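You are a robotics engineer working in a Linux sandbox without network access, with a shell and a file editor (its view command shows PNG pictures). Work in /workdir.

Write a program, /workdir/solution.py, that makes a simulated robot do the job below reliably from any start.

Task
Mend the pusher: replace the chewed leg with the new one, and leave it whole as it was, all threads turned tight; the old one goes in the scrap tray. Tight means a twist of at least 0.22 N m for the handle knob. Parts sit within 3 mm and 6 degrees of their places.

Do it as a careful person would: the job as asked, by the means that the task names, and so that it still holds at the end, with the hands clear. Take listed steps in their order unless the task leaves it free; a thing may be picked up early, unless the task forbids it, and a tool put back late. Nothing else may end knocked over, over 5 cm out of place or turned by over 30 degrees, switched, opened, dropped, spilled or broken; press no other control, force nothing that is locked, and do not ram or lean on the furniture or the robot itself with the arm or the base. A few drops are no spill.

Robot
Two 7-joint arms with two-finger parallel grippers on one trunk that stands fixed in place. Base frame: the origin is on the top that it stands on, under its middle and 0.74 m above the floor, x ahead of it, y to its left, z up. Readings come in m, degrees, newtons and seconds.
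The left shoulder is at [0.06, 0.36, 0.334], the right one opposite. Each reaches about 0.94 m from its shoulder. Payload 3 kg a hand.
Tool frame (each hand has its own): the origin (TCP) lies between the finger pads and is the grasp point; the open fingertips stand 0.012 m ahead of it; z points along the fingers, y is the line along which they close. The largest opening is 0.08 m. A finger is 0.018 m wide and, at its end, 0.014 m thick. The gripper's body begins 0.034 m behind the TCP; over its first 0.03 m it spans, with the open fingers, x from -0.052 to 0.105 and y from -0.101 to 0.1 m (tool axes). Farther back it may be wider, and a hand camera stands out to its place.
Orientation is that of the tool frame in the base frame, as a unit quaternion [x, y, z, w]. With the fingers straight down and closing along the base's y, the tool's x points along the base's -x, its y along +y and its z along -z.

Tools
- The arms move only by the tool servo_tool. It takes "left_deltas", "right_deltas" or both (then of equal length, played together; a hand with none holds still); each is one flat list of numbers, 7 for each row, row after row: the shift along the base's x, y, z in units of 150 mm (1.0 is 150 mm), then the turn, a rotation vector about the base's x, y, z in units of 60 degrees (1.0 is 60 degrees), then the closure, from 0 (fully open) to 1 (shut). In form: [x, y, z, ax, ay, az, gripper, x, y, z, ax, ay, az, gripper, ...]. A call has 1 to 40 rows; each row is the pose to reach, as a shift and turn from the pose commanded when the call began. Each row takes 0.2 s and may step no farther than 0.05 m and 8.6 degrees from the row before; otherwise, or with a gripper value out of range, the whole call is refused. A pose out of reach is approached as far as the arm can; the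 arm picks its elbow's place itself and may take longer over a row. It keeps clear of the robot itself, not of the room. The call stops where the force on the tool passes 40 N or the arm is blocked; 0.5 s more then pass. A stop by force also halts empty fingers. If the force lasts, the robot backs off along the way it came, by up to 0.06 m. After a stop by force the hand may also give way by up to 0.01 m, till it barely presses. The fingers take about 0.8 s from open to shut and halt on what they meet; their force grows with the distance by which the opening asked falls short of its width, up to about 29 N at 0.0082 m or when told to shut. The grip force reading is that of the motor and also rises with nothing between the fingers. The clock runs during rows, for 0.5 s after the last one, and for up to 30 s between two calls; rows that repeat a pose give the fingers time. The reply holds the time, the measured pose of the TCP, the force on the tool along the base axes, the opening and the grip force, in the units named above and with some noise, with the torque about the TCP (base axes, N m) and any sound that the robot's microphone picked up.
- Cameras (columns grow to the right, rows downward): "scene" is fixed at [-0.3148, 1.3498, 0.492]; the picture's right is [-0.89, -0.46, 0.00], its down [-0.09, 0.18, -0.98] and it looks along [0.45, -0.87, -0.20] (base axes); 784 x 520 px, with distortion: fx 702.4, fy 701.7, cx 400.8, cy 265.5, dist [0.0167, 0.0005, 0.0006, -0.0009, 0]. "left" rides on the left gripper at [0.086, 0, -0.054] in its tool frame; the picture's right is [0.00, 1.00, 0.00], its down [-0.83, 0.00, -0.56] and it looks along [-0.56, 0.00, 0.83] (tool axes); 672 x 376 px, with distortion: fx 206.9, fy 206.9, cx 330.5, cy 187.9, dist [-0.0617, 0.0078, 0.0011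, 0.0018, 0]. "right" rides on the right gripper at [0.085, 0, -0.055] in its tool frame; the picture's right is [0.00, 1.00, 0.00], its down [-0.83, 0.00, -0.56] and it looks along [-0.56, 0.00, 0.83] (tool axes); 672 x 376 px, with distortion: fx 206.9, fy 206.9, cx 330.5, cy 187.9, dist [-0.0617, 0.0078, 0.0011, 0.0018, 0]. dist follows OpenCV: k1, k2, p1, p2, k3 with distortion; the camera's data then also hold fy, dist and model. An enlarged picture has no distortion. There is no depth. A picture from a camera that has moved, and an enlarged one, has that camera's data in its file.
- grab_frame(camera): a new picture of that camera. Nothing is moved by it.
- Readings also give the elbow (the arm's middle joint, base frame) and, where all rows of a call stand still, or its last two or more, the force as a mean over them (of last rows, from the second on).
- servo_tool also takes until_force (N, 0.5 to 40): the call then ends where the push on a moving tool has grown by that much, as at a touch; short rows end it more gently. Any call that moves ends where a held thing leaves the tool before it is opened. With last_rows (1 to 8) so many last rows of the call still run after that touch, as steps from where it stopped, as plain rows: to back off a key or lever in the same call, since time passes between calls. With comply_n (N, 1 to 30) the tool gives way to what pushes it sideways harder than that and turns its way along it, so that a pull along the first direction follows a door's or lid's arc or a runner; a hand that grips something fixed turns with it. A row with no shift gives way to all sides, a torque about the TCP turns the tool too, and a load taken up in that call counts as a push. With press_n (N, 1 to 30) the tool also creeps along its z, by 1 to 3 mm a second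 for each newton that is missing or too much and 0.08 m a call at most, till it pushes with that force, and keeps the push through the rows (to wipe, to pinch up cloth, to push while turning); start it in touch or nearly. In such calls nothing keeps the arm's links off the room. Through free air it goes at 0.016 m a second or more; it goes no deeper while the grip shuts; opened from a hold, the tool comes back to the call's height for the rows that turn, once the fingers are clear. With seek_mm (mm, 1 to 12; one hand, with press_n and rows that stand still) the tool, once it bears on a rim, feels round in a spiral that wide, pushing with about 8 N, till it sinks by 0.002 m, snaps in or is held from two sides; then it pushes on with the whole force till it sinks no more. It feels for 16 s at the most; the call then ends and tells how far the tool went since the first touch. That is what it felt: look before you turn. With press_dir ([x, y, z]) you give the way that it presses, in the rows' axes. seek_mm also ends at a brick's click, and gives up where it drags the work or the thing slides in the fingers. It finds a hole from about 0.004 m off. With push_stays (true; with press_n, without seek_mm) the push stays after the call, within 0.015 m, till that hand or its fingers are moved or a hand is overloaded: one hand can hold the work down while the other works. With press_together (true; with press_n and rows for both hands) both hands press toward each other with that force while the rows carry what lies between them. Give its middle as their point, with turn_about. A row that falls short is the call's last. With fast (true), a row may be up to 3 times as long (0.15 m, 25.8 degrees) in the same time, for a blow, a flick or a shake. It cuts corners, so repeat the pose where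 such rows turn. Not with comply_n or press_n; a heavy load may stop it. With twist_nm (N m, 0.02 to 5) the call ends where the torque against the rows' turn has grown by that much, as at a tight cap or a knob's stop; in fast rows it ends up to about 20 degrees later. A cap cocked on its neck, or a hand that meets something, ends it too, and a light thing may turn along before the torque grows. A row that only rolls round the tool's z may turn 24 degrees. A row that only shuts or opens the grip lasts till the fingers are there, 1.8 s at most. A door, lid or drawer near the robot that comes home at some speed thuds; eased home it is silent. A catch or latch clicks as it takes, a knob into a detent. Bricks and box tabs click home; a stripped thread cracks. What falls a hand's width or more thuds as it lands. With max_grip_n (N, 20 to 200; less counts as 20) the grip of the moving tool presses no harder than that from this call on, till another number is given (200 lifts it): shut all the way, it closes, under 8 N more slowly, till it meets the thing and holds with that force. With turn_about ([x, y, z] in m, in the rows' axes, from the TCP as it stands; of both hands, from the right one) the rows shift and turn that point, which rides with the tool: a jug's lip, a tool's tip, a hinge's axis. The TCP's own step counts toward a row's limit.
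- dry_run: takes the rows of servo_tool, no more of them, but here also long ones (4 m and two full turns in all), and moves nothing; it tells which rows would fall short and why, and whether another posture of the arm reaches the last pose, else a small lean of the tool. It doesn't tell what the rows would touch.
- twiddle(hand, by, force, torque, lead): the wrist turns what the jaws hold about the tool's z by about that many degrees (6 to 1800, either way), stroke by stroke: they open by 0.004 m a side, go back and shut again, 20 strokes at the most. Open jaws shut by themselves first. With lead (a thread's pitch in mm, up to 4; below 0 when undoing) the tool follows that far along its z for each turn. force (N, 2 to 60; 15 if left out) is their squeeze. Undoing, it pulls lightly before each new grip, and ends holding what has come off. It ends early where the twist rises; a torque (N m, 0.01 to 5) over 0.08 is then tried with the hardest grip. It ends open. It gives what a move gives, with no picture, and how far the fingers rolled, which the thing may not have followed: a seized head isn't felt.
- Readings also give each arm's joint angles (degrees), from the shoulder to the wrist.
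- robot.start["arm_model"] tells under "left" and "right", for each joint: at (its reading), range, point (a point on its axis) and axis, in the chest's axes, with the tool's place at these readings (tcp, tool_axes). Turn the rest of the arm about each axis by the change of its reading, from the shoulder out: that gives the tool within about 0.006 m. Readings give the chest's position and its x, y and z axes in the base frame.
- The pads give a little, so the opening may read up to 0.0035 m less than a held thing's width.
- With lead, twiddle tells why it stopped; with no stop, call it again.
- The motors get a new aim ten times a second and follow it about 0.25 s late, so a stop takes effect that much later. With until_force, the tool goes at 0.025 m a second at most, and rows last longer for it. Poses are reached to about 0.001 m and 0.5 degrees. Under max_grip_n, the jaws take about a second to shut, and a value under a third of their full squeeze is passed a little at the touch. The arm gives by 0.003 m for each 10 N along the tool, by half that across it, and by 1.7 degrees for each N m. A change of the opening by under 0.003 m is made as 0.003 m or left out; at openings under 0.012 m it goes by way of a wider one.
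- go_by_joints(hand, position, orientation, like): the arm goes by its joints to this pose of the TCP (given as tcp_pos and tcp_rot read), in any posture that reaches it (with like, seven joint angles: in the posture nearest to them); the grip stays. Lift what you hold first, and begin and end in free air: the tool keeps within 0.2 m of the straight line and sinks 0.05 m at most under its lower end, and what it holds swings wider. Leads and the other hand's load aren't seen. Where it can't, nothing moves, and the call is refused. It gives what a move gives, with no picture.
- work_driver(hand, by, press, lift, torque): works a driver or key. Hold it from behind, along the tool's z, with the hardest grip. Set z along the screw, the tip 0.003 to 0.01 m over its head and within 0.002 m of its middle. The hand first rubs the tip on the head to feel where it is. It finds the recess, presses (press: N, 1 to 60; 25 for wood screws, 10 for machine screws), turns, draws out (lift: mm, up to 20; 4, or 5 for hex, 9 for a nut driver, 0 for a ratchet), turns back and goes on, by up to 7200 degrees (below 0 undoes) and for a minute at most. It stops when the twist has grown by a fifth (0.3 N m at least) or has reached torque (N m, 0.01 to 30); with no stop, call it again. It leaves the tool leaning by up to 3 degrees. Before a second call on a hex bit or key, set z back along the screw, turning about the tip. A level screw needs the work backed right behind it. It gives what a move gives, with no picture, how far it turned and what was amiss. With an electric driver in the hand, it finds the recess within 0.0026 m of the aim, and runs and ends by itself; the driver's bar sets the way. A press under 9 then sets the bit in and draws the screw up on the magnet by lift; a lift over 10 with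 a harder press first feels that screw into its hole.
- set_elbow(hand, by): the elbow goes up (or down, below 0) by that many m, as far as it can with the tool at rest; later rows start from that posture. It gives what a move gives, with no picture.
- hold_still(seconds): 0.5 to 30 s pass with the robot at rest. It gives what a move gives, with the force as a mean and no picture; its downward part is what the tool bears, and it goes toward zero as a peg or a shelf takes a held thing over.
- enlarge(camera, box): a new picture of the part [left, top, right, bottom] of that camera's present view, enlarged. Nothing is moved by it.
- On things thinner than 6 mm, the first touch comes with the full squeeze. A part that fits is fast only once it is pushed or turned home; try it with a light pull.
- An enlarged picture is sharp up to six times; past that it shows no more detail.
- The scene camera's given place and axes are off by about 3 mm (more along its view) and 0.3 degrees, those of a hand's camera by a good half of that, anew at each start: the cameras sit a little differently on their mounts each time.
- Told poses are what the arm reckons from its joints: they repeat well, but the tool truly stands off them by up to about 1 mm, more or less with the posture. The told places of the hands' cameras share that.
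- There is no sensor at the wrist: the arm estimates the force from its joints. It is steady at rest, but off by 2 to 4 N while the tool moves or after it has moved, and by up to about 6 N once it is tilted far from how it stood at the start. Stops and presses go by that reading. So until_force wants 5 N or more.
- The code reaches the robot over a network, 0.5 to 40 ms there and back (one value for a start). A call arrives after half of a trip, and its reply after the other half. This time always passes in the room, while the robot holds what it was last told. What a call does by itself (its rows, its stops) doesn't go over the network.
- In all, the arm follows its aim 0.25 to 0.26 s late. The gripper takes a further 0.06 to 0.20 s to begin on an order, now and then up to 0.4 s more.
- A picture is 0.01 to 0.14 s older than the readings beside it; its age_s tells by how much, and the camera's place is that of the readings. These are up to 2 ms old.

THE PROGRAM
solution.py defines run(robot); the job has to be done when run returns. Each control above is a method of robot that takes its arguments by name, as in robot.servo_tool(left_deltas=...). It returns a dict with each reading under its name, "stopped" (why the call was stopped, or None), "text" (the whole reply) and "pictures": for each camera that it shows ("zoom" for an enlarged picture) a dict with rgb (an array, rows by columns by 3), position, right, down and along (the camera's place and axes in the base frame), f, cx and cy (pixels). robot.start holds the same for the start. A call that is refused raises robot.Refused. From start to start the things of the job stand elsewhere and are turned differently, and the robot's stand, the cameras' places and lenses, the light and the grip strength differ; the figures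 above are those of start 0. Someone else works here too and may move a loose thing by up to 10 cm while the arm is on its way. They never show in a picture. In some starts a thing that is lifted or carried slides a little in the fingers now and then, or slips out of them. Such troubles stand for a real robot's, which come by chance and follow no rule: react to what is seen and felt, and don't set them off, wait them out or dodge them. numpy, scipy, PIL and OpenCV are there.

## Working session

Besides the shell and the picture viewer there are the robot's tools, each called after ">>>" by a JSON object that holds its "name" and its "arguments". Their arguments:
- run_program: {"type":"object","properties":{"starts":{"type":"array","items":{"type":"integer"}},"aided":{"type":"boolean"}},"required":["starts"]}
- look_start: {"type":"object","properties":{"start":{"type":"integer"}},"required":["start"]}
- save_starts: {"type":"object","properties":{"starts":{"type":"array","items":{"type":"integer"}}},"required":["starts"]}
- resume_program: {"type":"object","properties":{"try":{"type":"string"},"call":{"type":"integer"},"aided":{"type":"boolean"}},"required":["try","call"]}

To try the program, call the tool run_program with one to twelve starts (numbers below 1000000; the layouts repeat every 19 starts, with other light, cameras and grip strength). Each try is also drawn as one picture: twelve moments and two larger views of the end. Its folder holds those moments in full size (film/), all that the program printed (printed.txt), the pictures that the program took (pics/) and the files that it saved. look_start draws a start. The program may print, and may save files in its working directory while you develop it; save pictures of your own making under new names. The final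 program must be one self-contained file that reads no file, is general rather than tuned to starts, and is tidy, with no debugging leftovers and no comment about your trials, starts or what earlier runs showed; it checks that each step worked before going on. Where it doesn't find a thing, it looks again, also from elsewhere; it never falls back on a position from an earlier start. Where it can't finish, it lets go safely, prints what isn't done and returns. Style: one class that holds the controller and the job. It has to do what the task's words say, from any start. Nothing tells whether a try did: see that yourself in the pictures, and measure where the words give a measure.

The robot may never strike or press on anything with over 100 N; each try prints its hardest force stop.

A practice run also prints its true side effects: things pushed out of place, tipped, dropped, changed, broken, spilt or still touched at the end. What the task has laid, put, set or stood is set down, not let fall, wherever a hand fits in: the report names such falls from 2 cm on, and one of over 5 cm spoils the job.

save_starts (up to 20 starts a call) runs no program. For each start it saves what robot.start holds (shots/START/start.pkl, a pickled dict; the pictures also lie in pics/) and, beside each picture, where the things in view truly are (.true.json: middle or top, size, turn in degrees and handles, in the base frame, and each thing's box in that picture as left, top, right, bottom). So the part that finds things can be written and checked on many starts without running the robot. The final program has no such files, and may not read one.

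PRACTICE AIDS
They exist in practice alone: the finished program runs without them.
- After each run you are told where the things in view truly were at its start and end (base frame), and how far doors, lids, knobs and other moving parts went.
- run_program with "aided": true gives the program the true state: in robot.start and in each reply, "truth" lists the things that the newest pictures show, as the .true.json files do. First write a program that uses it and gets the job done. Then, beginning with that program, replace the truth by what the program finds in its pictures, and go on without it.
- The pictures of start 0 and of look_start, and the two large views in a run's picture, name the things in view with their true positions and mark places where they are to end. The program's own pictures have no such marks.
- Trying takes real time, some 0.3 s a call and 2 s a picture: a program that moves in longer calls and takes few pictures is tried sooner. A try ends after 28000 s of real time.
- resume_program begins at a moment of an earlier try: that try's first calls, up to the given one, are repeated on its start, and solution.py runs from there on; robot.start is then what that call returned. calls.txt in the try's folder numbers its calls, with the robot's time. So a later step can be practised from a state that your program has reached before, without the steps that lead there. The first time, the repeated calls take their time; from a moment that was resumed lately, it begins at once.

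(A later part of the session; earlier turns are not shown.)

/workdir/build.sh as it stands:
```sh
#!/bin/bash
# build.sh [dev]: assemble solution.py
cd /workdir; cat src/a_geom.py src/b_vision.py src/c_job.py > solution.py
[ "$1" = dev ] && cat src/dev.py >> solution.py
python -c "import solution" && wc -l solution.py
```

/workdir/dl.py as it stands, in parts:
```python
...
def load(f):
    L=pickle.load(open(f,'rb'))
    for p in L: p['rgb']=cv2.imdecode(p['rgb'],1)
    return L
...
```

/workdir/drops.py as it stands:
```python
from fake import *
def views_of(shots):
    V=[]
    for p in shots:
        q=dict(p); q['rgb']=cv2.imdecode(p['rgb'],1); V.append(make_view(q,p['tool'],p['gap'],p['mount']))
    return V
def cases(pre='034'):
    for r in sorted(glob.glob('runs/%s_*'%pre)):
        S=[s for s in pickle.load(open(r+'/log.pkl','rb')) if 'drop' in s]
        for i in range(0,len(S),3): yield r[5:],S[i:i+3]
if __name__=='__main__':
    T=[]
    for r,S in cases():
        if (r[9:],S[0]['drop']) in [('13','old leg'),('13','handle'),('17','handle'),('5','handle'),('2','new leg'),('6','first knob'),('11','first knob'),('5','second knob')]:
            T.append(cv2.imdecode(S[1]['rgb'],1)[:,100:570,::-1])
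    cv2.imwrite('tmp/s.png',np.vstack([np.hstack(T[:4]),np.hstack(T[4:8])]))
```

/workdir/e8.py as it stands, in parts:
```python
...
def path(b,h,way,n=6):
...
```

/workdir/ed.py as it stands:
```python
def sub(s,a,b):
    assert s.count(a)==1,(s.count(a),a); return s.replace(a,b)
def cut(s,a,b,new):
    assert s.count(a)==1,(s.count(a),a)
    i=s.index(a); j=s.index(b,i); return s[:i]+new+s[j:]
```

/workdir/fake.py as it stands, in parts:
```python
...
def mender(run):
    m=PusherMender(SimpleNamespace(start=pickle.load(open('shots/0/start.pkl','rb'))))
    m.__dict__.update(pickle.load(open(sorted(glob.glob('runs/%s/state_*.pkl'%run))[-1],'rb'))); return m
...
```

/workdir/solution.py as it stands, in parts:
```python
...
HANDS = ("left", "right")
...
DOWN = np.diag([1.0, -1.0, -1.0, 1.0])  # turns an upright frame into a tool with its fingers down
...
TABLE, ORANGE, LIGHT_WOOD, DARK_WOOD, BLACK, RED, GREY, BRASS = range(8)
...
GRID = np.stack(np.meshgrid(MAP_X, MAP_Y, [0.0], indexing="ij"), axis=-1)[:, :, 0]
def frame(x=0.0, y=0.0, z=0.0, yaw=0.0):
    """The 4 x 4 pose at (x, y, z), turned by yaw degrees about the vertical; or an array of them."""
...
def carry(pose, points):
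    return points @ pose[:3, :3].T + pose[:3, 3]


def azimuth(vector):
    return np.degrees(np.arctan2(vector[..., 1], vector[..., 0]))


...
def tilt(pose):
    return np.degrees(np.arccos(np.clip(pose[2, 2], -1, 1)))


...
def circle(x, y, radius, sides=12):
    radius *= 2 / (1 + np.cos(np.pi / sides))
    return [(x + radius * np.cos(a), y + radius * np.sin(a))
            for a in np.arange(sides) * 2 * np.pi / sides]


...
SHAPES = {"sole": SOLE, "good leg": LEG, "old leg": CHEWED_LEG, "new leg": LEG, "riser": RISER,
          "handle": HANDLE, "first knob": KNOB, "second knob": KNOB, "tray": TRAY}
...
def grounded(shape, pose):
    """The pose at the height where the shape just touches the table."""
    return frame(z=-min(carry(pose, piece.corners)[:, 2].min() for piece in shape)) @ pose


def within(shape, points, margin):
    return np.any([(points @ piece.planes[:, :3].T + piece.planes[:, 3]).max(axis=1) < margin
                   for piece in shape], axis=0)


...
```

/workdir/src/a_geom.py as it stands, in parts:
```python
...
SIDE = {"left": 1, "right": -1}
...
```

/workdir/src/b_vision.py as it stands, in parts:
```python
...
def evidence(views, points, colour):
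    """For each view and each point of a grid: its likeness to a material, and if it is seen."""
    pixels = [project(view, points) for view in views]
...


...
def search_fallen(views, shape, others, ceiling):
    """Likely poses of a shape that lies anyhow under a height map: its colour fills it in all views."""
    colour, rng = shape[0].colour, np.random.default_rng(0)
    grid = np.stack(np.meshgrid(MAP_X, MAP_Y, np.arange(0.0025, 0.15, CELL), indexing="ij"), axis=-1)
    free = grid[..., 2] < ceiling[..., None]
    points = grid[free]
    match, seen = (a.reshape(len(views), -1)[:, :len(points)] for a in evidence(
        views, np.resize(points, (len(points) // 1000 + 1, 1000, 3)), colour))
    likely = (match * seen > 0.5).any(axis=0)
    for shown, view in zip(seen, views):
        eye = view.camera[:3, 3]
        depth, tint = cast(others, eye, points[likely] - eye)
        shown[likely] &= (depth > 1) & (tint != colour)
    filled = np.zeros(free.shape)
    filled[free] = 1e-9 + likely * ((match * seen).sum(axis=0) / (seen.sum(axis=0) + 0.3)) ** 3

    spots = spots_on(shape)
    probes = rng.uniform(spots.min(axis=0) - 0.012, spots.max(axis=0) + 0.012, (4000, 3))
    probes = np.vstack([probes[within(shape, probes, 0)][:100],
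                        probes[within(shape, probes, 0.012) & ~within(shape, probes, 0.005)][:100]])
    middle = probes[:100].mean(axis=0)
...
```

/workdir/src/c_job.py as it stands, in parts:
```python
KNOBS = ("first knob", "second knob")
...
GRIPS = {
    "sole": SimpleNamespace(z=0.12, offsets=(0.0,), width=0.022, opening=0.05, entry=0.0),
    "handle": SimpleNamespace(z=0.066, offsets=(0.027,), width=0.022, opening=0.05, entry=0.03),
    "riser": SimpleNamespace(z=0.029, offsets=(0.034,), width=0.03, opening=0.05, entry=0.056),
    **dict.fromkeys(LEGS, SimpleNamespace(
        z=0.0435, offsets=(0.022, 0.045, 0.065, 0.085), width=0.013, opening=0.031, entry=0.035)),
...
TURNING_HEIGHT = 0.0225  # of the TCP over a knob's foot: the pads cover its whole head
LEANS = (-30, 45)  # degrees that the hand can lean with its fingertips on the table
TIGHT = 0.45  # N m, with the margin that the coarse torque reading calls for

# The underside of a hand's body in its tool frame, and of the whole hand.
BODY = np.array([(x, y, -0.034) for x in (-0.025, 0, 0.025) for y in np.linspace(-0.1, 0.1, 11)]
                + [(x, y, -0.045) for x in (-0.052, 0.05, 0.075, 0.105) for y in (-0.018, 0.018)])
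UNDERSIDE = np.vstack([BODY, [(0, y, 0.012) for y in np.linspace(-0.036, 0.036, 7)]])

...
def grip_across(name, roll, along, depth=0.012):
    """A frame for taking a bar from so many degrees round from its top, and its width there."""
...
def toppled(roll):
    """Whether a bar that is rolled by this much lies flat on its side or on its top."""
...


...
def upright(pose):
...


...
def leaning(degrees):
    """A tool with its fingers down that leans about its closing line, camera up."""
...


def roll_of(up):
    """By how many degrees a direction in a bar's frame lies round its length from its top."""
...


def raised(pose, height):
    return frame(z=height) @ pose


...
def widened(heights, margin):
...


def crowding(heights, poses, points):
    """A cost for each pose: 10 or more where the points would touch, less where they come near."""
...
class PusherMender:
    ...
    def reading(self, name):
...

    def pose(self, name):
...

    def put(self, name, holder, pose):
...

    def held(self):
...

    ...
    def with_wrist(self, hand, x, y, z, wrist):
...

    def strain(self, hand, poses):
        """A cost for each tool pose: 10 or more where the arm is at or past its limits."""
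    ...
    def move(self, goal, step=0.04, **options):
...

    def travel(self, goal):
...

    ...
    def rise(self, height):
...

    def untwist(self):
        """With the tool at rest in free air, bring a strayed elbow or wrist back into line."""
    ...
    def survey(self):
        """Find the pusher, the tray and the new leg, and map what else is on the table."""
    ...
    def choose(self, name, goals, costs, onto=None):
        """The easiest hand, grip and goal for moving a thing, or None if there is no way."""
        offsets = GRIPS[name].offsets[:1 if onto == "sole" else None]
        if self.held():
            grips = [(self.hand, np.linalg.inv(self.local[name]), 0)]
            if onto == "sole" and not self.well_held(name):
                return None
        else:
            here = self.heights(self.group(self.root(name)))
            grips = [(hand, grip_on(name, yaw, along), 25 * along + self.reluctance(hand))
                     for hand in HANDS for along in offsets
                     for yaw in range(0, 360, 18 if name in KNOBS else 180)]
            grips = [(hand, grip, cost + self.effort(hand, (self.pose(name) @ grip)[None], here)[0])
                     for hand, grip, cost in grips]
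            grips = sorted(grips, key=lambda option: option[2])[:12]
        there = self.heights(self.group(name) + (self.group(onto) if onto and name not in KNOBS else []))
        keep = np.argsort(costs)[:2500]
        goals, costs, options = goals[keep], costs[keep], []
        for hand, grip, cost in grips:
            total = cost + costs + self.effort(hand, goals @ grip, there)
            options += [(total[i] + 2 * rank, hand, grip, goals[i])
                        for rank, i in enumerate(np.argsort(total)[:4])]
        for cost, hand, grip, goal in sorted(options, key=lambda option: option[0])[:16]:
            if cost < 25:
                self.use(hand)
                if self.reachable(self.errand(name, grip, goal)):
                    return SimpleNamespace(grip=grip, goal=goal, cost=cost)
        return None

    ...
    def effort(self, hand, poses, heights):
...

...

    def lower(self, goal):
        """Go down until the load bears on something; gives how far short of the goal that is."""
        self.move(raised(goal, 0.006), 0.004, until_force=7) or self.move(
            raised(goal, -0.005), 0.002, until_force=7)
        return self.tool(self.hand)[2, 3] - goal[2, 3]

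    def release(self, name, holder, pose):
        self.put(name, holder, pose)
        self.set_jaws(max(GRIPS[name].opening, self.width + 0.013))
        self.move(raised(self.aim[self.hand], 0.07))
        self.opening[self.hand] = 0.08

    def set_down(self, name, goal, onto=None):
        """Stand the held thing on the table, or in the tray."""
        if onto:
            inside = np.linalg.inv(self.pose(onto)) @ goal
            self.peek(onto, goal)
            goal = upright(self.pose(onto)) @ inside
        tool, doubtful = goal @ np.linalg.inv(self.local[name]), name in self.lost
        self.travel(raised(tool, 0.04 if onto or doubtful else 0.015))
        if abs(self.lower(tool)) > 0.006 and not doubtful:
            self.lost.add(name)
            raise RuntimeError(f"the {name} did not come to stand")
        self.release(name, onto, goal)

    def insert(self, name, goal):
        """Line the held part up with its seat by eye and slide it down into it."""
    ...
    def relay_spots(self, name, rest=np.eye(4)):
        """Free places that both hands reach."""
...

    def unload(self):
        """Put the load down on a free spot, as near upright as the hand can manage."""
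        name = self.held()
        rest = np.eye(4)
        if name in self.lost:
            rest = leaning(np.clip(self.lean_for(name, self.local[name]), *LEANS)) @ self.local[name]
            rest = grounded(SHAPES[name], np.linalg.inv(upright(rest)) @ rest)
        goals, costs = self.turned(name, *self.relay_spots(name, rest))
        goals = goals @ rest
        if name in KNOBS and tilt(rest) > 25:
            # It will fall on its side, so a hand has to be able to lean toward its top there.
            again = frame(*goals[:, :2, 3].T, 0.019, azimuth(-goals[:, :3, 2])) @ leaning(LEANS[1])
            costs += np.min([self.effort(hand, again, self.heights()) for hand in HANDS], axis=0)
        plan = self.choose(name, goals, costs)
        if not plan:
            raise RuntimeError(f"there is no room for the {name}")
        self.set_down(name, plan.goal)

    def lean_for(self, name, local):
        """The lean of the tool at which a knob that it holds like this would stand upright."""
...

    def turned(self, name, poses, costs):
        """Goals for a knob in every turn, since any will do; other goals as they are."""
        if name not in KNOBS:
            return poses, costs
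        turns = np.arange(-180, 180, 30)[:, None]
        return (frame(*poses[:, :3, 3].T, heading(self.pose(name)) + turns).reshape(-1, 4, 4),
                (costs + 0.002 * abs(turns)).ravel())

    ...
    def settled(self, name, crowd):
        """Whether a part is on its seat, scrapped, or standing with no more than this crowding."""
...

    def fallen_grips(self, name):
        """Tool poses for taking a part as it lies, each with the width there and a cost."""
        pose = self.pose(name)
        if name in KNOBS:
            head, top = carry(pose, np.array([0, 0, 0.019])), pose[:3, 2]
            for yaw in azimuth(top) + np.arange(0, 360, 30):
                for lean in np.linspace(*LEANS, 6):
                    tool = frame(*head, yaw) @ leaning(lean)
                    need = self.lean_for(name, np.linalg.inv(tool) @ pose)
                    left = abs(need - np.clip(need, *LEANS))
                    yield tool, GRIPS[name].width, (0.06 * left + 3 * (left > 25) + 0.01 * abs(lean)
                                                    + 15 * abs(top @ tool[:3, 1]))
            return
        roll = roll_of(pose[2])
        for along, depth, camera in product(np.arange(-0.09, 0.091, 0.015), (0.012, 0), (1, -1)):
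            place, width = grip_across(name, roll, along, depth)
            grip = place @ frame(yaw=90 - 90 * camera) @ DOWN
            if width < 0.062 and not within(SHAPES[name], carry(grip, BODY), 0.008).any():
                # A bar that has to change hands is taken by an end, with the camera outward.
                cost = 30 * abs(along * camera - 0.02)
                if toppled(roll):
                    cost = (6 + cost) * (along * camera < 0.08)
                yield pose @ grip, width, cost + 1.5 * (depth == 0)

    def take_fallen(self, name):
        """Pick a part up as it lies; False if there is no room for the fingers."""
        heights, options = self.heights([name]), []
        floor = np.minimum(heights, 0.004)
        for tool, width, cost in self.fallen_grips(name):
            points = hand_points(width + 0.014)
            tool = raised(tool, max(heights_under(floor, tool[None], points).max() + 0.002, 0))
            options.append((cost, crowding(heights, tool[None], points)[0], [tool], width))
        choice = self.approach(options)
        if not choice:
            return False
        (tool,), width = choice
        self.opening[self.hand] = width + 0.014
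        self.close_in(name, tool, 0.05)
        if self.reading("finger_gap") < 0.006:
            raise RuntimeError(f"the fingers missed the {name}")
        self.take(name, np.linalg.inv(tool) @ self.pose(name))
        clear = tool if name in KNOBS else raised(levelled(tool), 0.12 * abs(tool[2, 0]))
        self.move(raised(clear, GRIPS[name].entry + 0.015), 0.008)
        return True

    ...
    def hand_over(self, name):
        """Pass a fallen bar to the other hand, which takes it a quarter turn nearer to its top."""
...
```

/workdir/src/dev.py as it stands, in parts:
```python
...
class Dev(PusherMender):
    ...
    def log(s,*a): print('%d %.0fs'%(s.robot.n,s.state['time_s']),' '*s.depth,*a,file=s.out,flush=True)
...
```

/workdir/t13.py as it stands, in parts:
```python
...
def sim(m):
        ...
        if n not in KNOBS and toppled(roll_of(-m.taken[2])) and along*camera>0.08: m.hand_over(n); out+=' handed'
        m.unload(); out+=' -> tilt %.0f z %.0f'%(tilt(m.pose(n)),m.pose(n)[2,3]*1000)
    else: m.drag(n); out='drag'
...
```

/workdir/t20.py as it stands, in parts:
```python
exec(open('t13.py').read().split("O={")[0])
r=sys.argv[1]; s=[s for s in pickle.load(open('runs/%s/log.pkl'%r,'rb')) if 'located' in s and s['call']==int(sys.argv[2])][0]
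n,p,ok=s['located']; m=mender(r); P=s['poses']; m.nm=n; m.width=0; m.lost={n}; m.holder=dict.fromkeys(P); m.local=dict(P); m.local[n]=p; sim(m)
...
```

View /workdir/tmp/s.png

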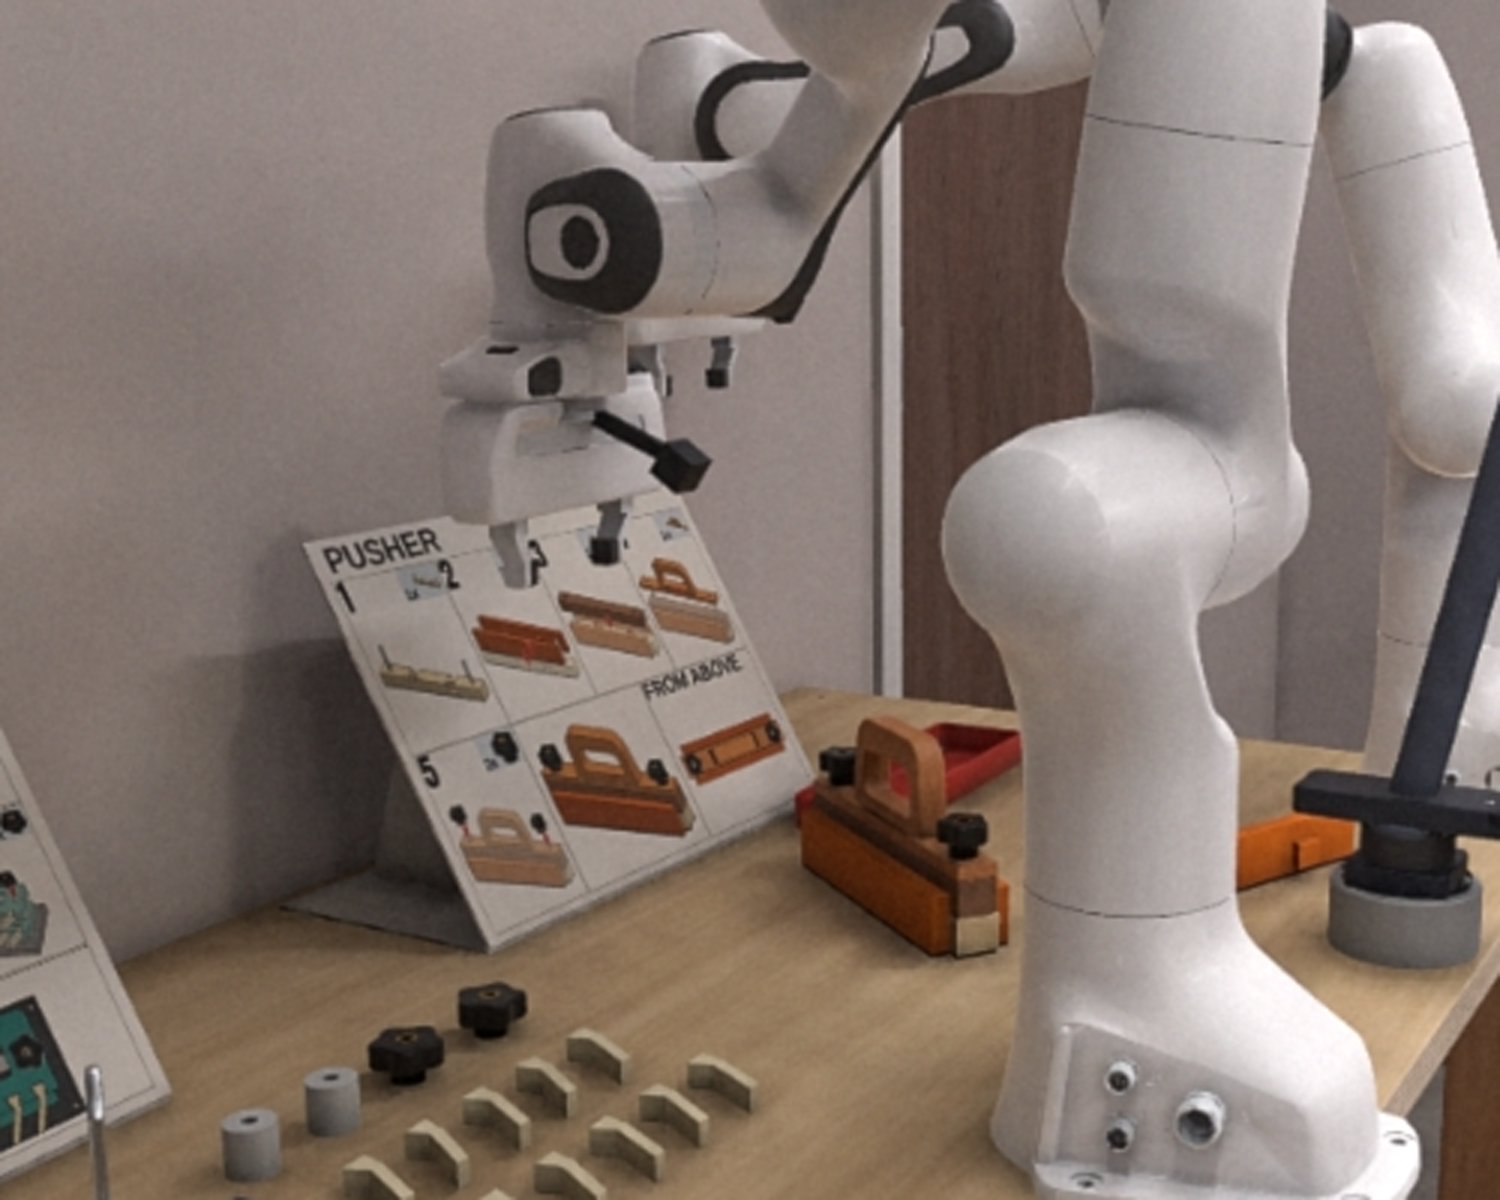

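```bash
cd /workdir; cp src/c_job.py tmp/c_job_036.py; cp src/b_vision.py tmp/b_vision_036.py
cat > tmp/edit1.py <<'EOF'
import sys; sys.path.insert(0,'/workdir')
from ed import *
s=open('src/c_job.py').read()
s=sub(s,'''# The underside of a hand's body in its tool frame, and of the whole hand.
BODY = np.array([(x, y, -0.034) for x in (-0.025, 0, 0.025) for y in np.linspace(-0.1, 0.1, 11)]
                + [(x, y, -0.045) for x in (-0.052, 0.05, 0.075, 0.105) for y in (-0.018, 0.018)])
''','''# Points on a hand's body, camera and wrist in its tool frame; and these with the fingertips.
BODY = np.array([(x, y, -0.034) for x in (-0.025, 0, 0.025) for y in np.linspace(-0.1, 0.1, 11)]
                + [(x, y, -0.045) for x in (-0.052, 0.05, 0.075, 0.105) for y in (-0.018, 0.018)]
                + [(x, y, -0.1) for x in (-0.03, 0.03) for y in np.linspace(-0.1, 0.1, 7)]
                + [(*xy, z) for xy in circle(0, 0, 0.07, 8) for z in (-0.13, -0.19)])
''')
s=sub(s,'''        offsets = GRIPS[name].offsets[:1 if onto == "sole" else None]
''','''        # A part that is to be fitted is taken near its middle, a seated leg clear of the studs.
        offsets = GRIPS[name].offsets[:1 if onto == "sole" else 3 if self.holder[name] == "sole" else 4]
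''')
s=cut(s,'''    def lower(self, goal):''','''    def release(''','''    def lower(self, goal, force=7):
        """Go down until the load bears on something; gives how far short of the goal that is."""
        if not self.move(raised(goal, 0.006), 0.004, until_force=force):
            self.move(raised(goal, -0.005), 0.002, until_force=force)
        return self.tool(self.hand)[2, 3] - goal[2, 3]

''')
s=sub(s,'''        if abs(self.lower(tool)) > 0.006 and not doubtful:''','''        if abs(self.lower(tool, 12 if doubtful else 7)) > 0.006 and not doubtful:''')
s=cut(s,'''    def unload(self):''','''    def turned(self''','''    def unload(self):
        """Put the load down on a free spot, as near upright as the hand can manage."""
        name, rest = self.held(), np.eye(4)
        if name in self.lost:
            rest = righted(self.local[name])[1] if name in KNOBS else DOWN @ self.local[name]
            rest = grounded(SHAPES[name], np.linalg.inv(upright(rest)) @ rest)
        goals, costs = self.turned(name, *self.relay_spots(name, rest))
        if tilt(rest) > 45:
            # It has to be taken once more as it lies, so one of its best grips needs ample room.
            heights = widened(self.heights(), 0.025)
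            grips = sorted(fallen_grips(name, rest), key=lambda grip: grip[2])[:4]
            costs += np.min([cost + self.effort(hand, goals @ tool, heights)
                             for tool, _, cost in grips for hand in HANDS], axis=0)
        plan = self.choose(name, goals @ rest, costs)
        if not plan:
            raise RuntimeError(f"there is no room for the {name}")
        self.set_down(name, plan.goal)

''')
s=cut(s,'''    def fallen_grips(self, name):''','''    def take_fallen(''','')
s=sub(s,"for tool, width, cost in self.fallen_grips(name):","for tool, width, cost in fallen_grips(name, self.pose(name)):")
s=sub(s,'''def raised(pose, height):''','''def righted(local):
    """The cost and pose of a held knob at the hand's best lean: upright, or else on its side."""
    poses = [leaning(lean) @ local for lean in np.linspace(*LEANS, 18)]
    return min(((tilt(pose) if tilt(pose) < 22 else 70 + abs(tilt(pose) - 90), pose) for pose in poses),
               key=lambda option: option[0])


def fallen_grips(name, pose):
    """Tool poses for taking a part as it lies, each with the width there and a cost."""
    if name in KNOBS:
        head, top = carry(pose, np.array([0, 0, 0.018])), pose[:3, 2]
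        for yaw, lean in product(azimuth(top) + np.arange(0, 360, 30), np.linspace(*LEANS, 7)):
            tool = frame(*head, yaw) @ leaning(lean)
            if abs(top @ tool[:3, 1]) < 0.3:
                cost = 0.06 * righted(np.linalg.inv(tool) @ pose)[0] + 0.01 * abs(lean)
                yield tool, GRIPS[name].width, cost
        return
    roll = roll_of(pose[2])
    for along, depth, camera in product(np.arange(-0.09, 0.091, 0.015), (0.012, 0), (1, -1)):
        place, width = grip_across(name, roll, along, depth)
        grip = place @ frame(yaw=90 - 90 * camera) @ DOWN
        if width < 0.062 and not within(SHAPES[name], carry(grip, BODY), 0.008).any():
            # A bar that has to change hands is taken by an end, with the camera outward.
            cost = 30 * abs(along * camera - 0.02)
            if toppled(roll):
                cost = (6 + cost) * (along * camera < 0.08)
            yield pose @ grip, width, cost + 1.5 * (depth == 0)


def raised(pose, height):''')
open('src/c_job.py','w').write(s)
s=open('src/b_vision.py').read()
s=sub(s,'''    colour, rng = shape[0].colour, np.random.default_rng(0)
''','''    colours, rng = list({piece.colour for piece in shape} - {BRASS}), np.random.default_rng(0)
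''')
s=sub(s,'''    match, seen = (a.reshape(len(views), -1)[:, :len(points)] for a in evidence(
        views, np.resize(points, (len(points) // 1000 + 1, 1000, 3)), colour))
''','''    sheet = np.resize(points, (len(points) // 1000 + 1, 1000, 3))
    both = np.max([evidence(views, sheet, colour) for colour in colours], axis=0)
    match, seen = both.reshape(2, len(views), -1)[..., :len(points)]
''')
s=sub(s,'''        shown[likely] &= (depth > 1) & (tint != colour)''','''        shown[likely] *= (depth > 1) & ~np.isin(tint, colours)''')
s=sub(s,"its colour fills it in all views","its colours fill it in all views")
open('src/b_vision.py','w').write(s)
EOF
python tmp/edit1.py && ./build.sh dev
cat > tmp/e14.py <<'EOF'

class Exp(Dev):
    def mend(s):
        s.survey()
        for lean in (45,55,65,-30,-40):
            spots=GRID[::4,::4][(widened(np.maximum(s.heights(),np.float32(0.02)*~s.bare),0.05)==0)[::4,::4]]
            poses=(frame(spots[:,:1],spots[:,1:2],0.05,np.arange(0,360,15))@leaning(lean)).reshape(-1,4,4)
            c=s.strain(s.hand,poses)+crowding(s.heights(),frame(z=-0.0)@poses,UNDERSIDE)+crowding(s.heights()-np.float32(0.05)*(s.heights()==0),frame(z=-0.04)@poses,UNDERSIDE)
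            t=poses[c.argmin()]; s.opening[s.hand]=0.047
            s.travel(raised(t,0.15)); s.untwist(); s.move(raised(t,0.01)); s.move(raised(t,-0.05),0.002,until_force=12)
            print(lean,'cost %.1f'%c.min(),s.tool(s.hand)[:3,3],s.reading('contact_force'),s.reading('ft_torque'),(s.state['stopped'] or '')[:60]); s.rise(0.2)
MENDER=Exp
EOF
cat tmp/e14.py >> solution.py; python -c "import solution"
```

```text
1809 solution.py
```

>>> {"name": "run_program", "arguments": {"starts": [0], "aided": true}}

```text
start 0: the program ran to its end; ended at 104 s after 44 calls; force stops 0; side effects: none; picture: runs/037_start0/film.png
truly, at the start (base frame, m): pusher sole middle [0.34, 0.081, 0.039], turned -37.0 degrees; leg middle [0.125, -0.07, 0.022], turned 67.0 degrees; leg middle [0.35, 0.095, 0.022], turned 143.0 degrees; riser middle [0.34, 0.081, 0.041], turned -37.0 degrees; pusher handle middle [0.34, 0.081, 0.092], turned -37.0 degrees; handle knob middle [0.262, 0.139, 0.076], turned -37.0 degrees; handle knob middle [0.419, 0.021, 0.076], turned -37.0 degrees; chewed leg middle [0.329, 0.067, 0.022], turned -37.0 degrees; scrap top [0.455, -0.17, 0.004], turned -90.0 degrees; pusher leaflet middle [0.621, 0.083, 0.133], turned -92.0 degrees; clamp knob middle [0.45, 0.402, 0.013], turned -70.0 degrees; feather middle [0.358, 0.418, 0.008], turned -90.0 degrees; clamp knob middle [0.45, 0.477, 0.013], turned -90.0 degrees; feather middle [0.359, 0.466, 0.008], turned -93.0 degrees; feather middle [0.275, 0.417, 0.008], turned -88.0 degrees; scrap tray middle [0.455, -0.17, 0.015], turned -90.0 degrees
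truly, at the end (base frame, m): pusher sole middle [0.34, 0.081, 0.039], turned -37.0 degrees; leg middle [0.125, -0.07, 0.022], turned 67.0 degrees; leg middle [0.35, 0.095, 0.022], turned 143.0 degrees; riser middle [0.34, 0.081, 0.041], turned -37.0 degrees; pusher handle middle [0.34, 0.081, 0.092], turned -37.0 degrees; handle knob middle [0.262, 0.139, 0.076], turned -37.0 degrees; handle knob middle [0.419, 0.021, 0.076], turned -37.0 degrees; chewed leg middle [0.329, 0.067, 0.022], turned -37.0 degrees; scrap top [0.455, -0.17, 0.004], turned -90.0 degrees; scrap tray middle [0.455, -0.17, 0.015], turned -90.0 degrees; feather middle [0.276, 0.607, 0.008], turned -93.0 degrees; pusher leaflet middle [0.621, 0.083, 0.133], turned -92.0 degrees; feather middle [0.358, 0.605, 0.008], turned -88.0 degrees
45 cost 0.0 [ 0.24   -0.1204  0.015 ] [-1.5, -0.1, 1.2] [-0.16, -0.09, -0.09] stopped in row 26 (right hand): the force on the tool change
55 cost 0.0 [ 0.2808 -0.22    0.0167] [-1.3, -0.1, 0.7] [-0.11, -0.2, -0.07] stopped in row 24 (right hand): the force on the tool change
65 cost 0.0 [ 0.2202 -0.1796  0.0283] [-2.6, -0.6, 0.7] [-0.05, -0.24, 0.08] stopped in row 18 (right hand): the force on the tool change
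-30 cost 0.0 [ 0.2597 -0.1004  0.0153] [-0.2, 0.5, 0.1] [-0.05, -0.09, -0.13] stopped in row 27 (right hand): the force on the tool change
-40 cost 0.0 [ 0.2402 -0.1194  0.0222] [-1.3, -1.3, 0.9] [0.04, -0.23, -0.08] stopped in row 22 (right hand): the force on the tool change
```

```bash
cd /workdir; cat > tmp/edit2.py <<'EOF'
import sys; sys.path.insert(0,'/workdir')
from ed import *
s=open('src/c_job.py').read()
s=sub(s,"LEANS = (-30, 45)","LEANS = (-35, 55)")
s=sub(s,"np.linspace(*LEANS, 18)","np.linspace(*LEANS, 19)")
s=sub(s,'''                + [(x, y, -0.045) for x in (-0.052, 0.05, 0.075, 0.105) for y in (-0.018, 0.018)]
''','''                + [(x, y, -0.045) for x in (-0.052, 0.06, 0.09) for y in (-0.018, 0.018)]
                + [(0.105, y, -0.058) for y in (-0.018, 0.018)]
''')
open('src/c_job.py','w').write(s)
EOF
python tmp/edit2.py; ./build.sh dev
cat > t14.py <<'EOF'
exec(open('t13.py').read().split("O={")[0])
r=sys.argv[1]; S=[s for s in pickle.load(open('runs/%s/log.pkl'%r,'rb')) if 'located' in s and s['located'][2] and (len(sys.argv)<4 or sys.argv[3] in s['located'][0])]
for s in S[:int(sys.argv[2])]:
    n,p,ok=s['located']; m=mender(r); P=s['poses']; m.nm=n; m.width=0; m.lost={n}; m.holder=dict.fromkeys(P); m.local=dict(P); m.local[n]=p; sim(m)
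    for o,h in s['holder'].items():
        if h=='sole' and o!=n: m.put(o,'sole',P[o])
    m.aim={h:m.with_wrist(h,0.28,SIDE[h]*0.79,0.4,-45) for h in HANDS}; m.parked=set(HANDS)
    lean=lambda t:np.degrees(np.arcsin(t[2,0])); t0=time.time()
    print(s['call'],n,'tilt %.0f'%tilt(p),end=' ')
    for k in range(4):
        if m.settled(n,0.1): break
        if not m.take_fallen(n): print('drag',end=' '); break
        t=m.aim[m.hand]; print('|',m.hand[0],'%.0f'%lean(t),end=' ')
        along,camera=np.linalg.inv(m.taken)[0,[3,0]]
        if n not in KNOBS and toppled(roll_of(-m.taken[2])) and along*camera>0.08: m.hand_over(n); print('handed',end=' ')
        m.unload(); print('-> %.0f tilt %.0f'%(lean(m.aim[m.hand]),tilt(m.pose(n))),m.pose(n)[:2,3],end=' ')
    print('%.0fs'%(time.time()-t0))
EOF
timeout 560 python t14.py 036_start16 11 knob 2>&1 | tail -12
```

```text
1810 solution.py
261 second knob tilt 62 drag 0s
287 second knob tilt 87 | l 10 -> 5 tilt 92 [0.26 0.  ] | r -20 -> 55 tilt 17 [ 0.24 -0.04] | r 25 -> 35 tilt 15 [ 0.26 -0.04] 11s
310 second knob tilt 94 | l 25 -> 30 tilt 89 [0.26 0.  ] | r -20 -> 55 tilt 14 [ 0.24 -0.04] 8s
333 second knob tilt 88 | l 10 -> 10 tilt 88 [0.26 0.  ] | l -20 -> 55 tilt 13 [0.28 0.02] 8s
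356 second knob tilt 91 | l 25 -> 25 tilt 91 [ 0.26 -0.02] | l -20 -> 55 tilt 16 [0.28 0.02] | l -5 -> -20 tilt 8 [ 0.28 -0.02] 10s
378 second knob tilt 178 | r -20 -> 55 tilt 106 [ 0.2  -0.02] | r 25 -> 40 tilt 91 [ 0.26 -0.02] | l -20 -> 55 tilt 16 [ 0.26 -0.02] | l 25 -> 40 tilt 1 [0.26 0.  ] 14s
403 second knob tilt 179 | r 40 -> -35 tilt 105 [ 0.24 -0.02] | r 25 -> 40 tilt 90 [0.24 0.  ] | l -20 -> 55 tilt 15 [0.26 0.02] 10s
426 second knob tilt 179 | r -20 -> 55 tilt 105 [ 0.2  -0.02] | r 25 -> 40 tilt 90 [0.24 0.  ] | r -20 -> 55 tilt 15 [ 0.24 -0.04] | r 40 -> 55 tilt 0 [ 0.24 -0.04] 12s
445 second knob tilt 178 | r 25 -> -35 tilt 119 [0.22 0.  ] | r -5 -> -35 tilt 89 [ 0.24 -0.02] | r -20 -> 55 tilt 14 [ 0.24 -0.04] 8s
470 second knob tilt 64 | r 25 -> -35 tilt 4 [ 0.24 -0.04] 3s
490 second knob tilt 88 | r -20 -> 55 tilt 13 [0.28 0.  ] 2s
```

```bash
cd /workdir; timeout 570 python t17.py 036 leg 2>&1 | tail -50 | cut -c1-150
```

```text
18
BAD 036_start5 348 old leg True err [ 1. -0. 11.] tilt 89/90 seat 0 z 42  t 18 0.84(0.90)@89 0.81(0.81)@88 0.81(0.81)@92 0.78(0.78)@94
17 of 18
```

```bash
cd /workdir; cat t17.py t18.py; python t18.py 036_start5 348 2>&1 | tail -5
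```

```text
# offline locate test on logged hunts: t17.py PREFIX [name filters]
from drops import *
from t7 import TN,TC
def allcases(pres):
    for pre in pres:
      if pre=='034':
        for r,S in cases(): yield r,S[0]['drop'],S,S[0]['poses'],None
        continue
      for r in sorted(glob.glob('runs/%s_*'%pre)):
        L=pickle.load(open(r+'/log.pkl','rb')); seen=[]
        for i,p in enumerate(L):
            if 'located' in p and p['tool'][2,3]<0.3:
                name=p['located'][0]; key=(name,[t['centre'] for t in p['truth'] if t['name']==TN[name]])
                c=np.array(sorted(key[1])).ravel()
                if not len(c) or c[2::3].max()>0.12 or p['holder'][name] in HANDS or (r[5:],name)==('035_start10','old leg') and p['call']>700: continue
                if any(n==name and d.shape==c.shape and abs(d-c).max()<0.012 for n,d in seen): continue
                seen.append((name,c)); yield r[5:],name,L[i-2:i+1],p['poses'],p['holder']
def one(c):
    r,name,S,P,H=c; V=views_of(S); t0=time.time(); m=mender(r)
    if H is None:
        A=pickle.load(open('runs/%s/log.pkl'%r,'rb')); Q=[a for a in A[4:12] if 'new leg' in a['poses']][-1]['poses']
        m.holder=dict.fromkeys(Q); m.local=dict(Q); m.map_table(views_of(A[:4])); H=S[0]['holder']
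    m.holder=dict.fromkeys(P); m.local=dict(P); m.lost={name}
    for n,h in H.items():
        if h in P and n!=name: m.put(n,h,P[n])
    if hasattr(m,'take_stock'): m.take_stock(V)
    else: m.refit('sole',V)
    import __main__; M=[]
    ok=m.locate(V,name,0.2); pose=m.pose(name)
    ce=carry(pose,np.array(TC[name])); T=[t for s in S for t in s['truth'] if t['name']==TN[name]]
    t=min(T,key=lambda t:np.linalg.norm(t['centre']-ce)); e=ce-t['centre']
    dt=abs(tilt(pose)-t['tilt']); dt=min(dt,abs(180-tilt(pose)-t['tilt'])) if name=='riser' else dt
    good=ok and np.linalg.norm(e)<0.0045 and dt<(14 if name in KNOBS else 5)
    return good,'%s %d %s %s err %s tilt %.0f/%s seat %d z %.0f  t %.0f %s'%(r,S[-1]['call'],name,ok,np.round(e*1000),tilt(pose),t.get('tilt'),m.seated(name,pose),ce[2]*1000,time.time()-t0,getattr(m,'dbg',''))
if __name__=='__main__':
    from multiprocessing import Pool
    C=[c for c in allcases(sys.argv[1].split(',')) if len(sys.argv)<3 or any(a in c[1] or a=='%s:%d'%(c[0][9:],c[2][-1]['call']) for a in sys.argv[2:])]; n=0; print(len(C))
    C=C[int(os.environ.get('F',0)):]
    for g,l in Pool(2).imap(one,C):
        n+=g
        if not g or os.environ.get('V'): print('ok ' if g else 'BAD',l,flush=True)
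    print(n,'of',len(C))
# t18.py RUN call k1 k2..: overlay of ranked locate candidates
from t17 import *
import t17
from vl import overlay
run,call=sys.argv[1],int(sys.argv[2]); c=[c for c in allcases([run[:3]]) if c[0]==run and c[2][-1]['call']==call][0]
keep={}; om=t17.mender
def mm(r): keep['m']=om(r); return keep['m']
t17.mender=mm; print(one(c)[1]); m=keep['m']; name=c[1]; V=views_of(c[2]); R=int(os.environ.get('R',40)); Z=260/R
F=sorted(m.fits,key=lambda f:-f[1]); print(' '.join('%.2f@%.0f'%(s,tilt(p)) for p,s in F)); rows=[]
for k in sys.argv[3:]:
    pose=[f for f in F if abs(tilt(f[0])-float(k[1:]))<8][0][0] if k[0]=='t' else F[int(k)][0] if k!='r' else F[0][0]; row=[]
    for v in V:
        cx,cy=project(v,carry(pose,np.array(TC[name]))); M=np.array([[Z,0,260-Z*cx],[0,Z,180-Z*cy]])
        im=np.ascontiguousarray(np.uint8(cv2.warpAffine(v.rgb,M,(520,360),flags=cv2.INTER_CUBIC).clip(0,255))[...,::-1])
        if k!='r':
            sp,pull,miss,st=measure_edges(v,[(SHAPES[name],pose)],m.scene([name]),2)
            for q,a,b in zip(project(v,sp),miss,st): cv2.circle(im,tuple(np.int32(M@[*q,1])),2,(0,255,0) if b>.5 and abs(a)<1.2 else (0,0,255),-1)
        row.append(im)
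    rows.append(np.hstack(row))
cv2.imwrite('tmp/s.png',np.vstack(rows))
                            ~~~~~~~~~^^^^^^
    return _nx.concatenate(arrs, 0, dtype=dtype, casting=casting)
           ~~~~~~~~~~~~~~~^^^^^^^^^^^^^^^^^^^^^^^^^^^^^^^^^^^^^^^
ValueError: need at least one array to concatenate
```

View /workdir/tmp/s.png

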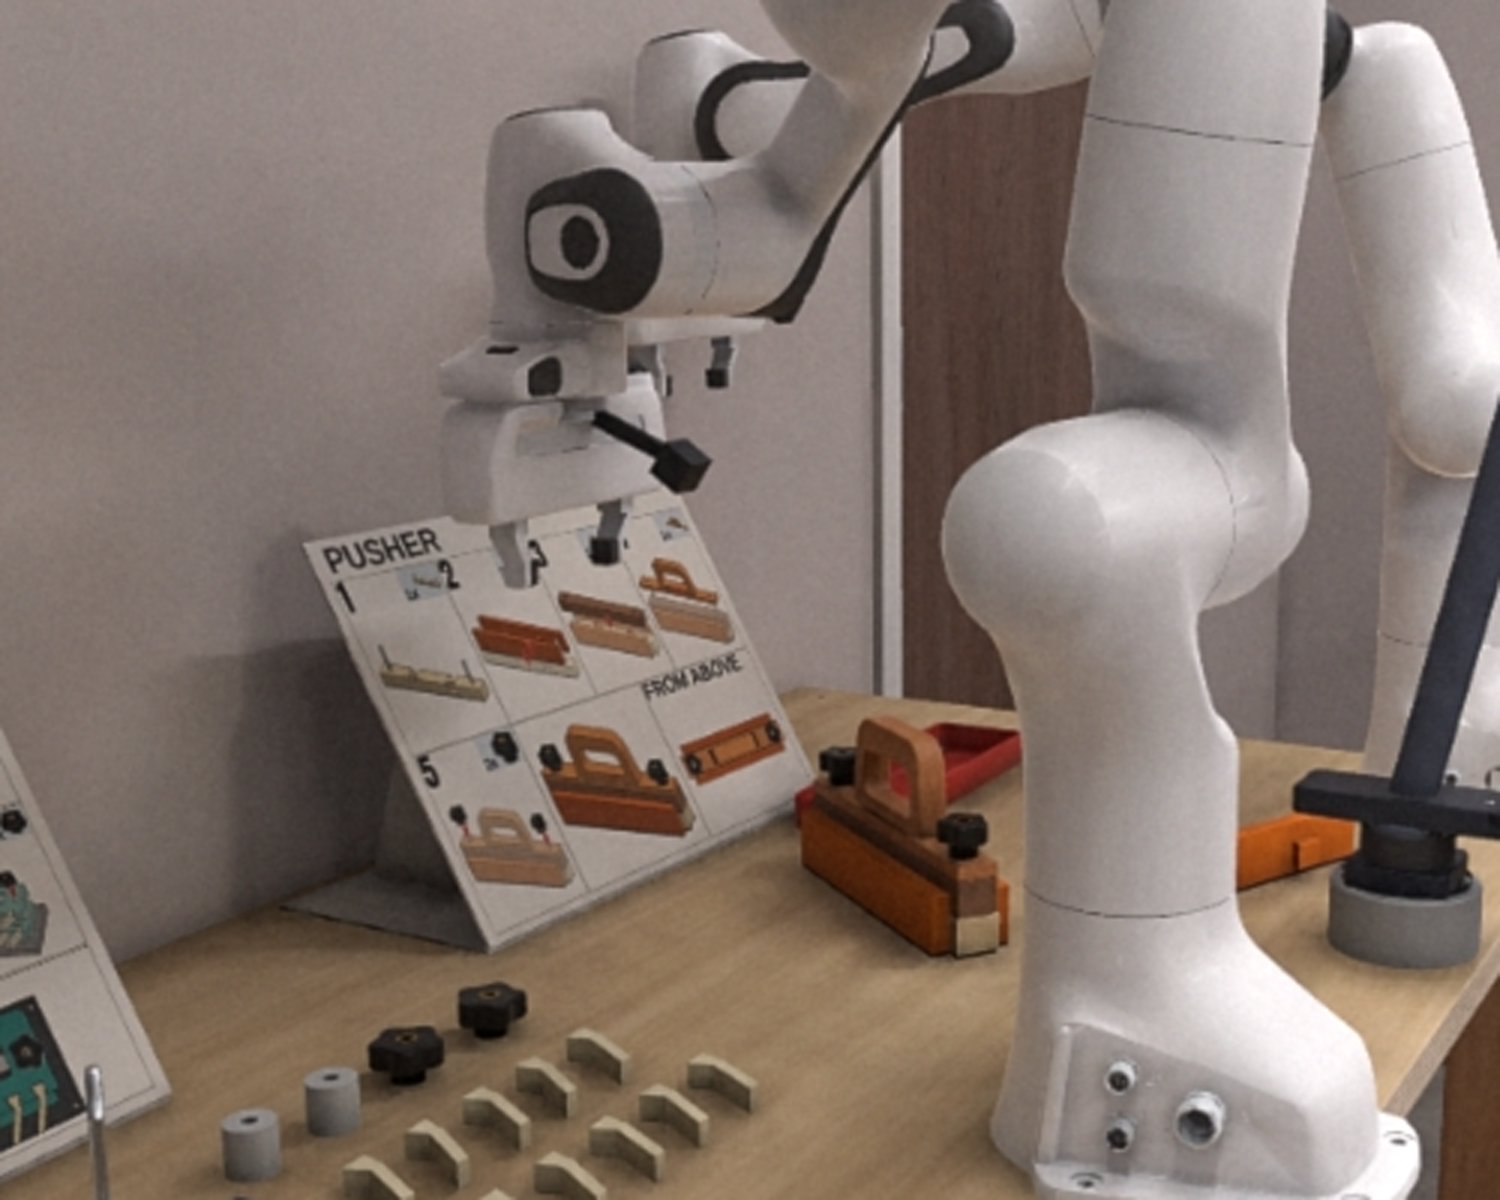

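```bash
cd /workdir; R=90 python t18.py 036_start5 348 0 2>&1 | tail -3
```

```text
036_start5 348 old leg True err [ 1. -0. 11.] tilt 89/90 seat 0 z 42  t 13 0.84(0.90)@89 0.81(0.81)@88 0.81(0.81)@92 0.78(0.78)@94
0.90@89 0.85@88 0.81@88 0.81@92 0.78@94 0.78@87 0.69@88 0.36@95 0.35@95 0.33@96 0.30@3 0.26@19 0.26@135 0.25@14 0.22@90 0.21@90 0.21@180 0.21@90 0.19@90 0.18@165 0.17@0 0.15@90 0.15@0 0.14@180 0.14@180 0.14@90 0.14@0 0.14@90 0.13@0 0.13@180 0.13@90 0.02@77 0.00@17
```

View /workdir/tmp/s.png

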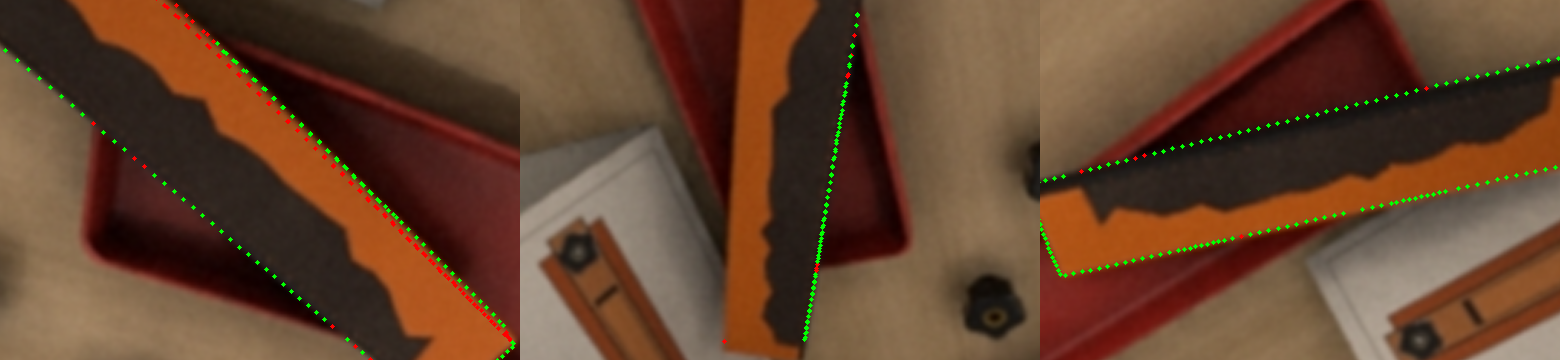

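```bash
cd /workdir; cat > tmp/edit3.py <<'EOF'
import sys; sys.path.insert(0,'/workdir')
from ed import *
s=open('src/c_job.py').read()
s=sub(s,'''    poses = [leaning(lean) @ local for lean in np.linspace(*LEANS, 19)]
    return min(((tilt(pose) if tilt(pose) < 22 else 70 + abs(tilt(pose) - 90), pose) for pose in poses),
               key=lambda option: option[0])
''','''    poses = [leaning(lean) @ local for lean in np.linspace(*LEANS, 19)]
    costs = np.interp([tilt(pose) for pose in poses], (0, 20, 30, 90, 105, 180), (0, 2.5, 8, 4, 7, 9))
    return costs.min(), poses[costs.argmin()]
''')
s=sub(s,'''                cost = 0.06 * righted(np.linalg.inv(tool) @ pose)[0] + 0.01 * abs(lean)
                yield tool, GRIPS[name].width, cost
''','''                yield tool, GRIPS[name].width, righted(np.linalg.inv(tool) @ pose)[0] + 0.01 * abs(lean)
''')
open('src/c_job.py','w').write(s)
EOF
python tmp/edit3.py; ./build.sh dev; timeout 560 python t14.py 036_start16 11 knob 2>&1 | tail -12;  timeout 200 python t14.py 036_start16 6 "old leg" 2>&1 | tail -12
```

```text
1809 solution.py
261 second knob tilt 62 drag 0s
287 second knob tilt 87 | l 10 -> 10 tilt 87 [0.26 0.  ] | r -20 -> 55 tilt 12 [ 0.24 -0.04] 7s
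310 second knob tilt 94 | l 25 -> 30 tilt 89 [0.26 0.  ] | l 10 -> 10 tilt 89 [0.26 0.  ] | l 10 -> 10 tilt 89 [0.26 0.  ] | l 10 -> 10 tilt 89 [0.26 0.  ] 13s
333 second knob tilt 88 | l 10 -> 10 tilt 88 [0.26 0.  ] | l -20 -> 55 tilt 13 [0.28 0.02] 7s
356 second knob tilt 91 | l 25 -> 30 tilt 86 [0.26 0.  ] | l 10 -> 10 tilt 86 [0.26 0.  ] | l 10 -> 10 tilt 86 [0.26 0.  ] | l 10 -> 10 tilt 86 [0.26 0.  ] 13s
378 second knob tilt 178 | r -35 -> 55 tilt 91 [ 0.2  -0.02] | l -20 -> 55 tilt 16 [ 0.28 -0.02] | l 25 -> 40 tilt 1 [0.26 0.  ] 15s
403 second knob tilt 179 | r 40 -> -35 tilt 105 [ 0.24 -0.02] | r 25 -> 40 tilt 90 [0.24 0.  ] | r 10 -> 10 tilt 90 [0.26 0.02] | r -20 -> 55 tilt 15 [0.26 0.  ] 14s
426 second knob tilt 179 | l 55 -> -35 tilt 90 [0.1  0.74] | l 55 -> -35 tilt 0 [0.16 0.7 ] 7s
445 second knob tilt 178 | r -35 -> 55 tilt 90 [ 0.2  -0.04] | l -20 -> 55 tilt 15 [0.26 0.02] | l 40 -> 55 tilt 0 [0.26 0.02] 12s
470 second knob tilt 64 | r 25 -> -35 tilt 4 [ 0.24 -0.04] 3s
490 second knob tilt 88 | r -35 -> 55 tilt 2 [ 0.24 -0.04] 3s
617 old leg tilt 90 | l 0 handed -> 0 tilt 0 [0.26 0.04] | r 0 -> 0 tilt 0 [0.26 0.04] | r 0 -> 0 tilt 0 [0.26 0.04] | r 0 -> 0 tilt 0 [0.26 0.04] 9s
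633 old leg tilt 90 | r 0 -> 0 tilt 90 [ 0.46 -0.42] | r 0 handed -> 0 tilt 0 [0.24 0.02] | r 0 -> 0 tilt 0 [0.24 0.02] | r 0 -> 0 tilt 0 [0.24 0.02] 12s
656 old leg tilt 90 | r 0 -> -0 tilt 90 [ 0.46 -0.42] | r 0 handed -> 0 tilt 0 [0.24 0.02] | r 0 -> 0 tilt 0 [0.24 0.02] | r 0 -> 0 tilt 0 [0.24 0.02] 11s
679 old leg tilt 90 | r 0 -> 0 tilt 90 [ 0.46 -0.42] | r 0 handed -> 0 tilt 0 [ 0.32 -0.06] | l 0 -> 0 tilt 0 [ 0.32 -0.06] | l 0 -> 0 tilt 0 [ 0.32 -0.06] 12s
702 old leg tilt 90 | r 0 -> -0 tilt 90 [ 0.46 -0.42] | r 0 handed -> 0 tilt 0 [ 0.32 -0.06] | l 0 -> 0 tilt 0 [ 0.32 -0.06] | l 0 -> 0 tilt 0 [ 0.32 -0.06] 14s
725 old leg tilt 90 | r 0 -> -0 tilt 90 [ 0.46 -0.42] | r 0 handed -> 0 tilt 0 [ 0.32 -0.06] | l 0 -> 0 tilt 0 [ 0.32 -0.06] | l 0 -> 0 tilt 0 [ 0.32 -0.06] 13s
```

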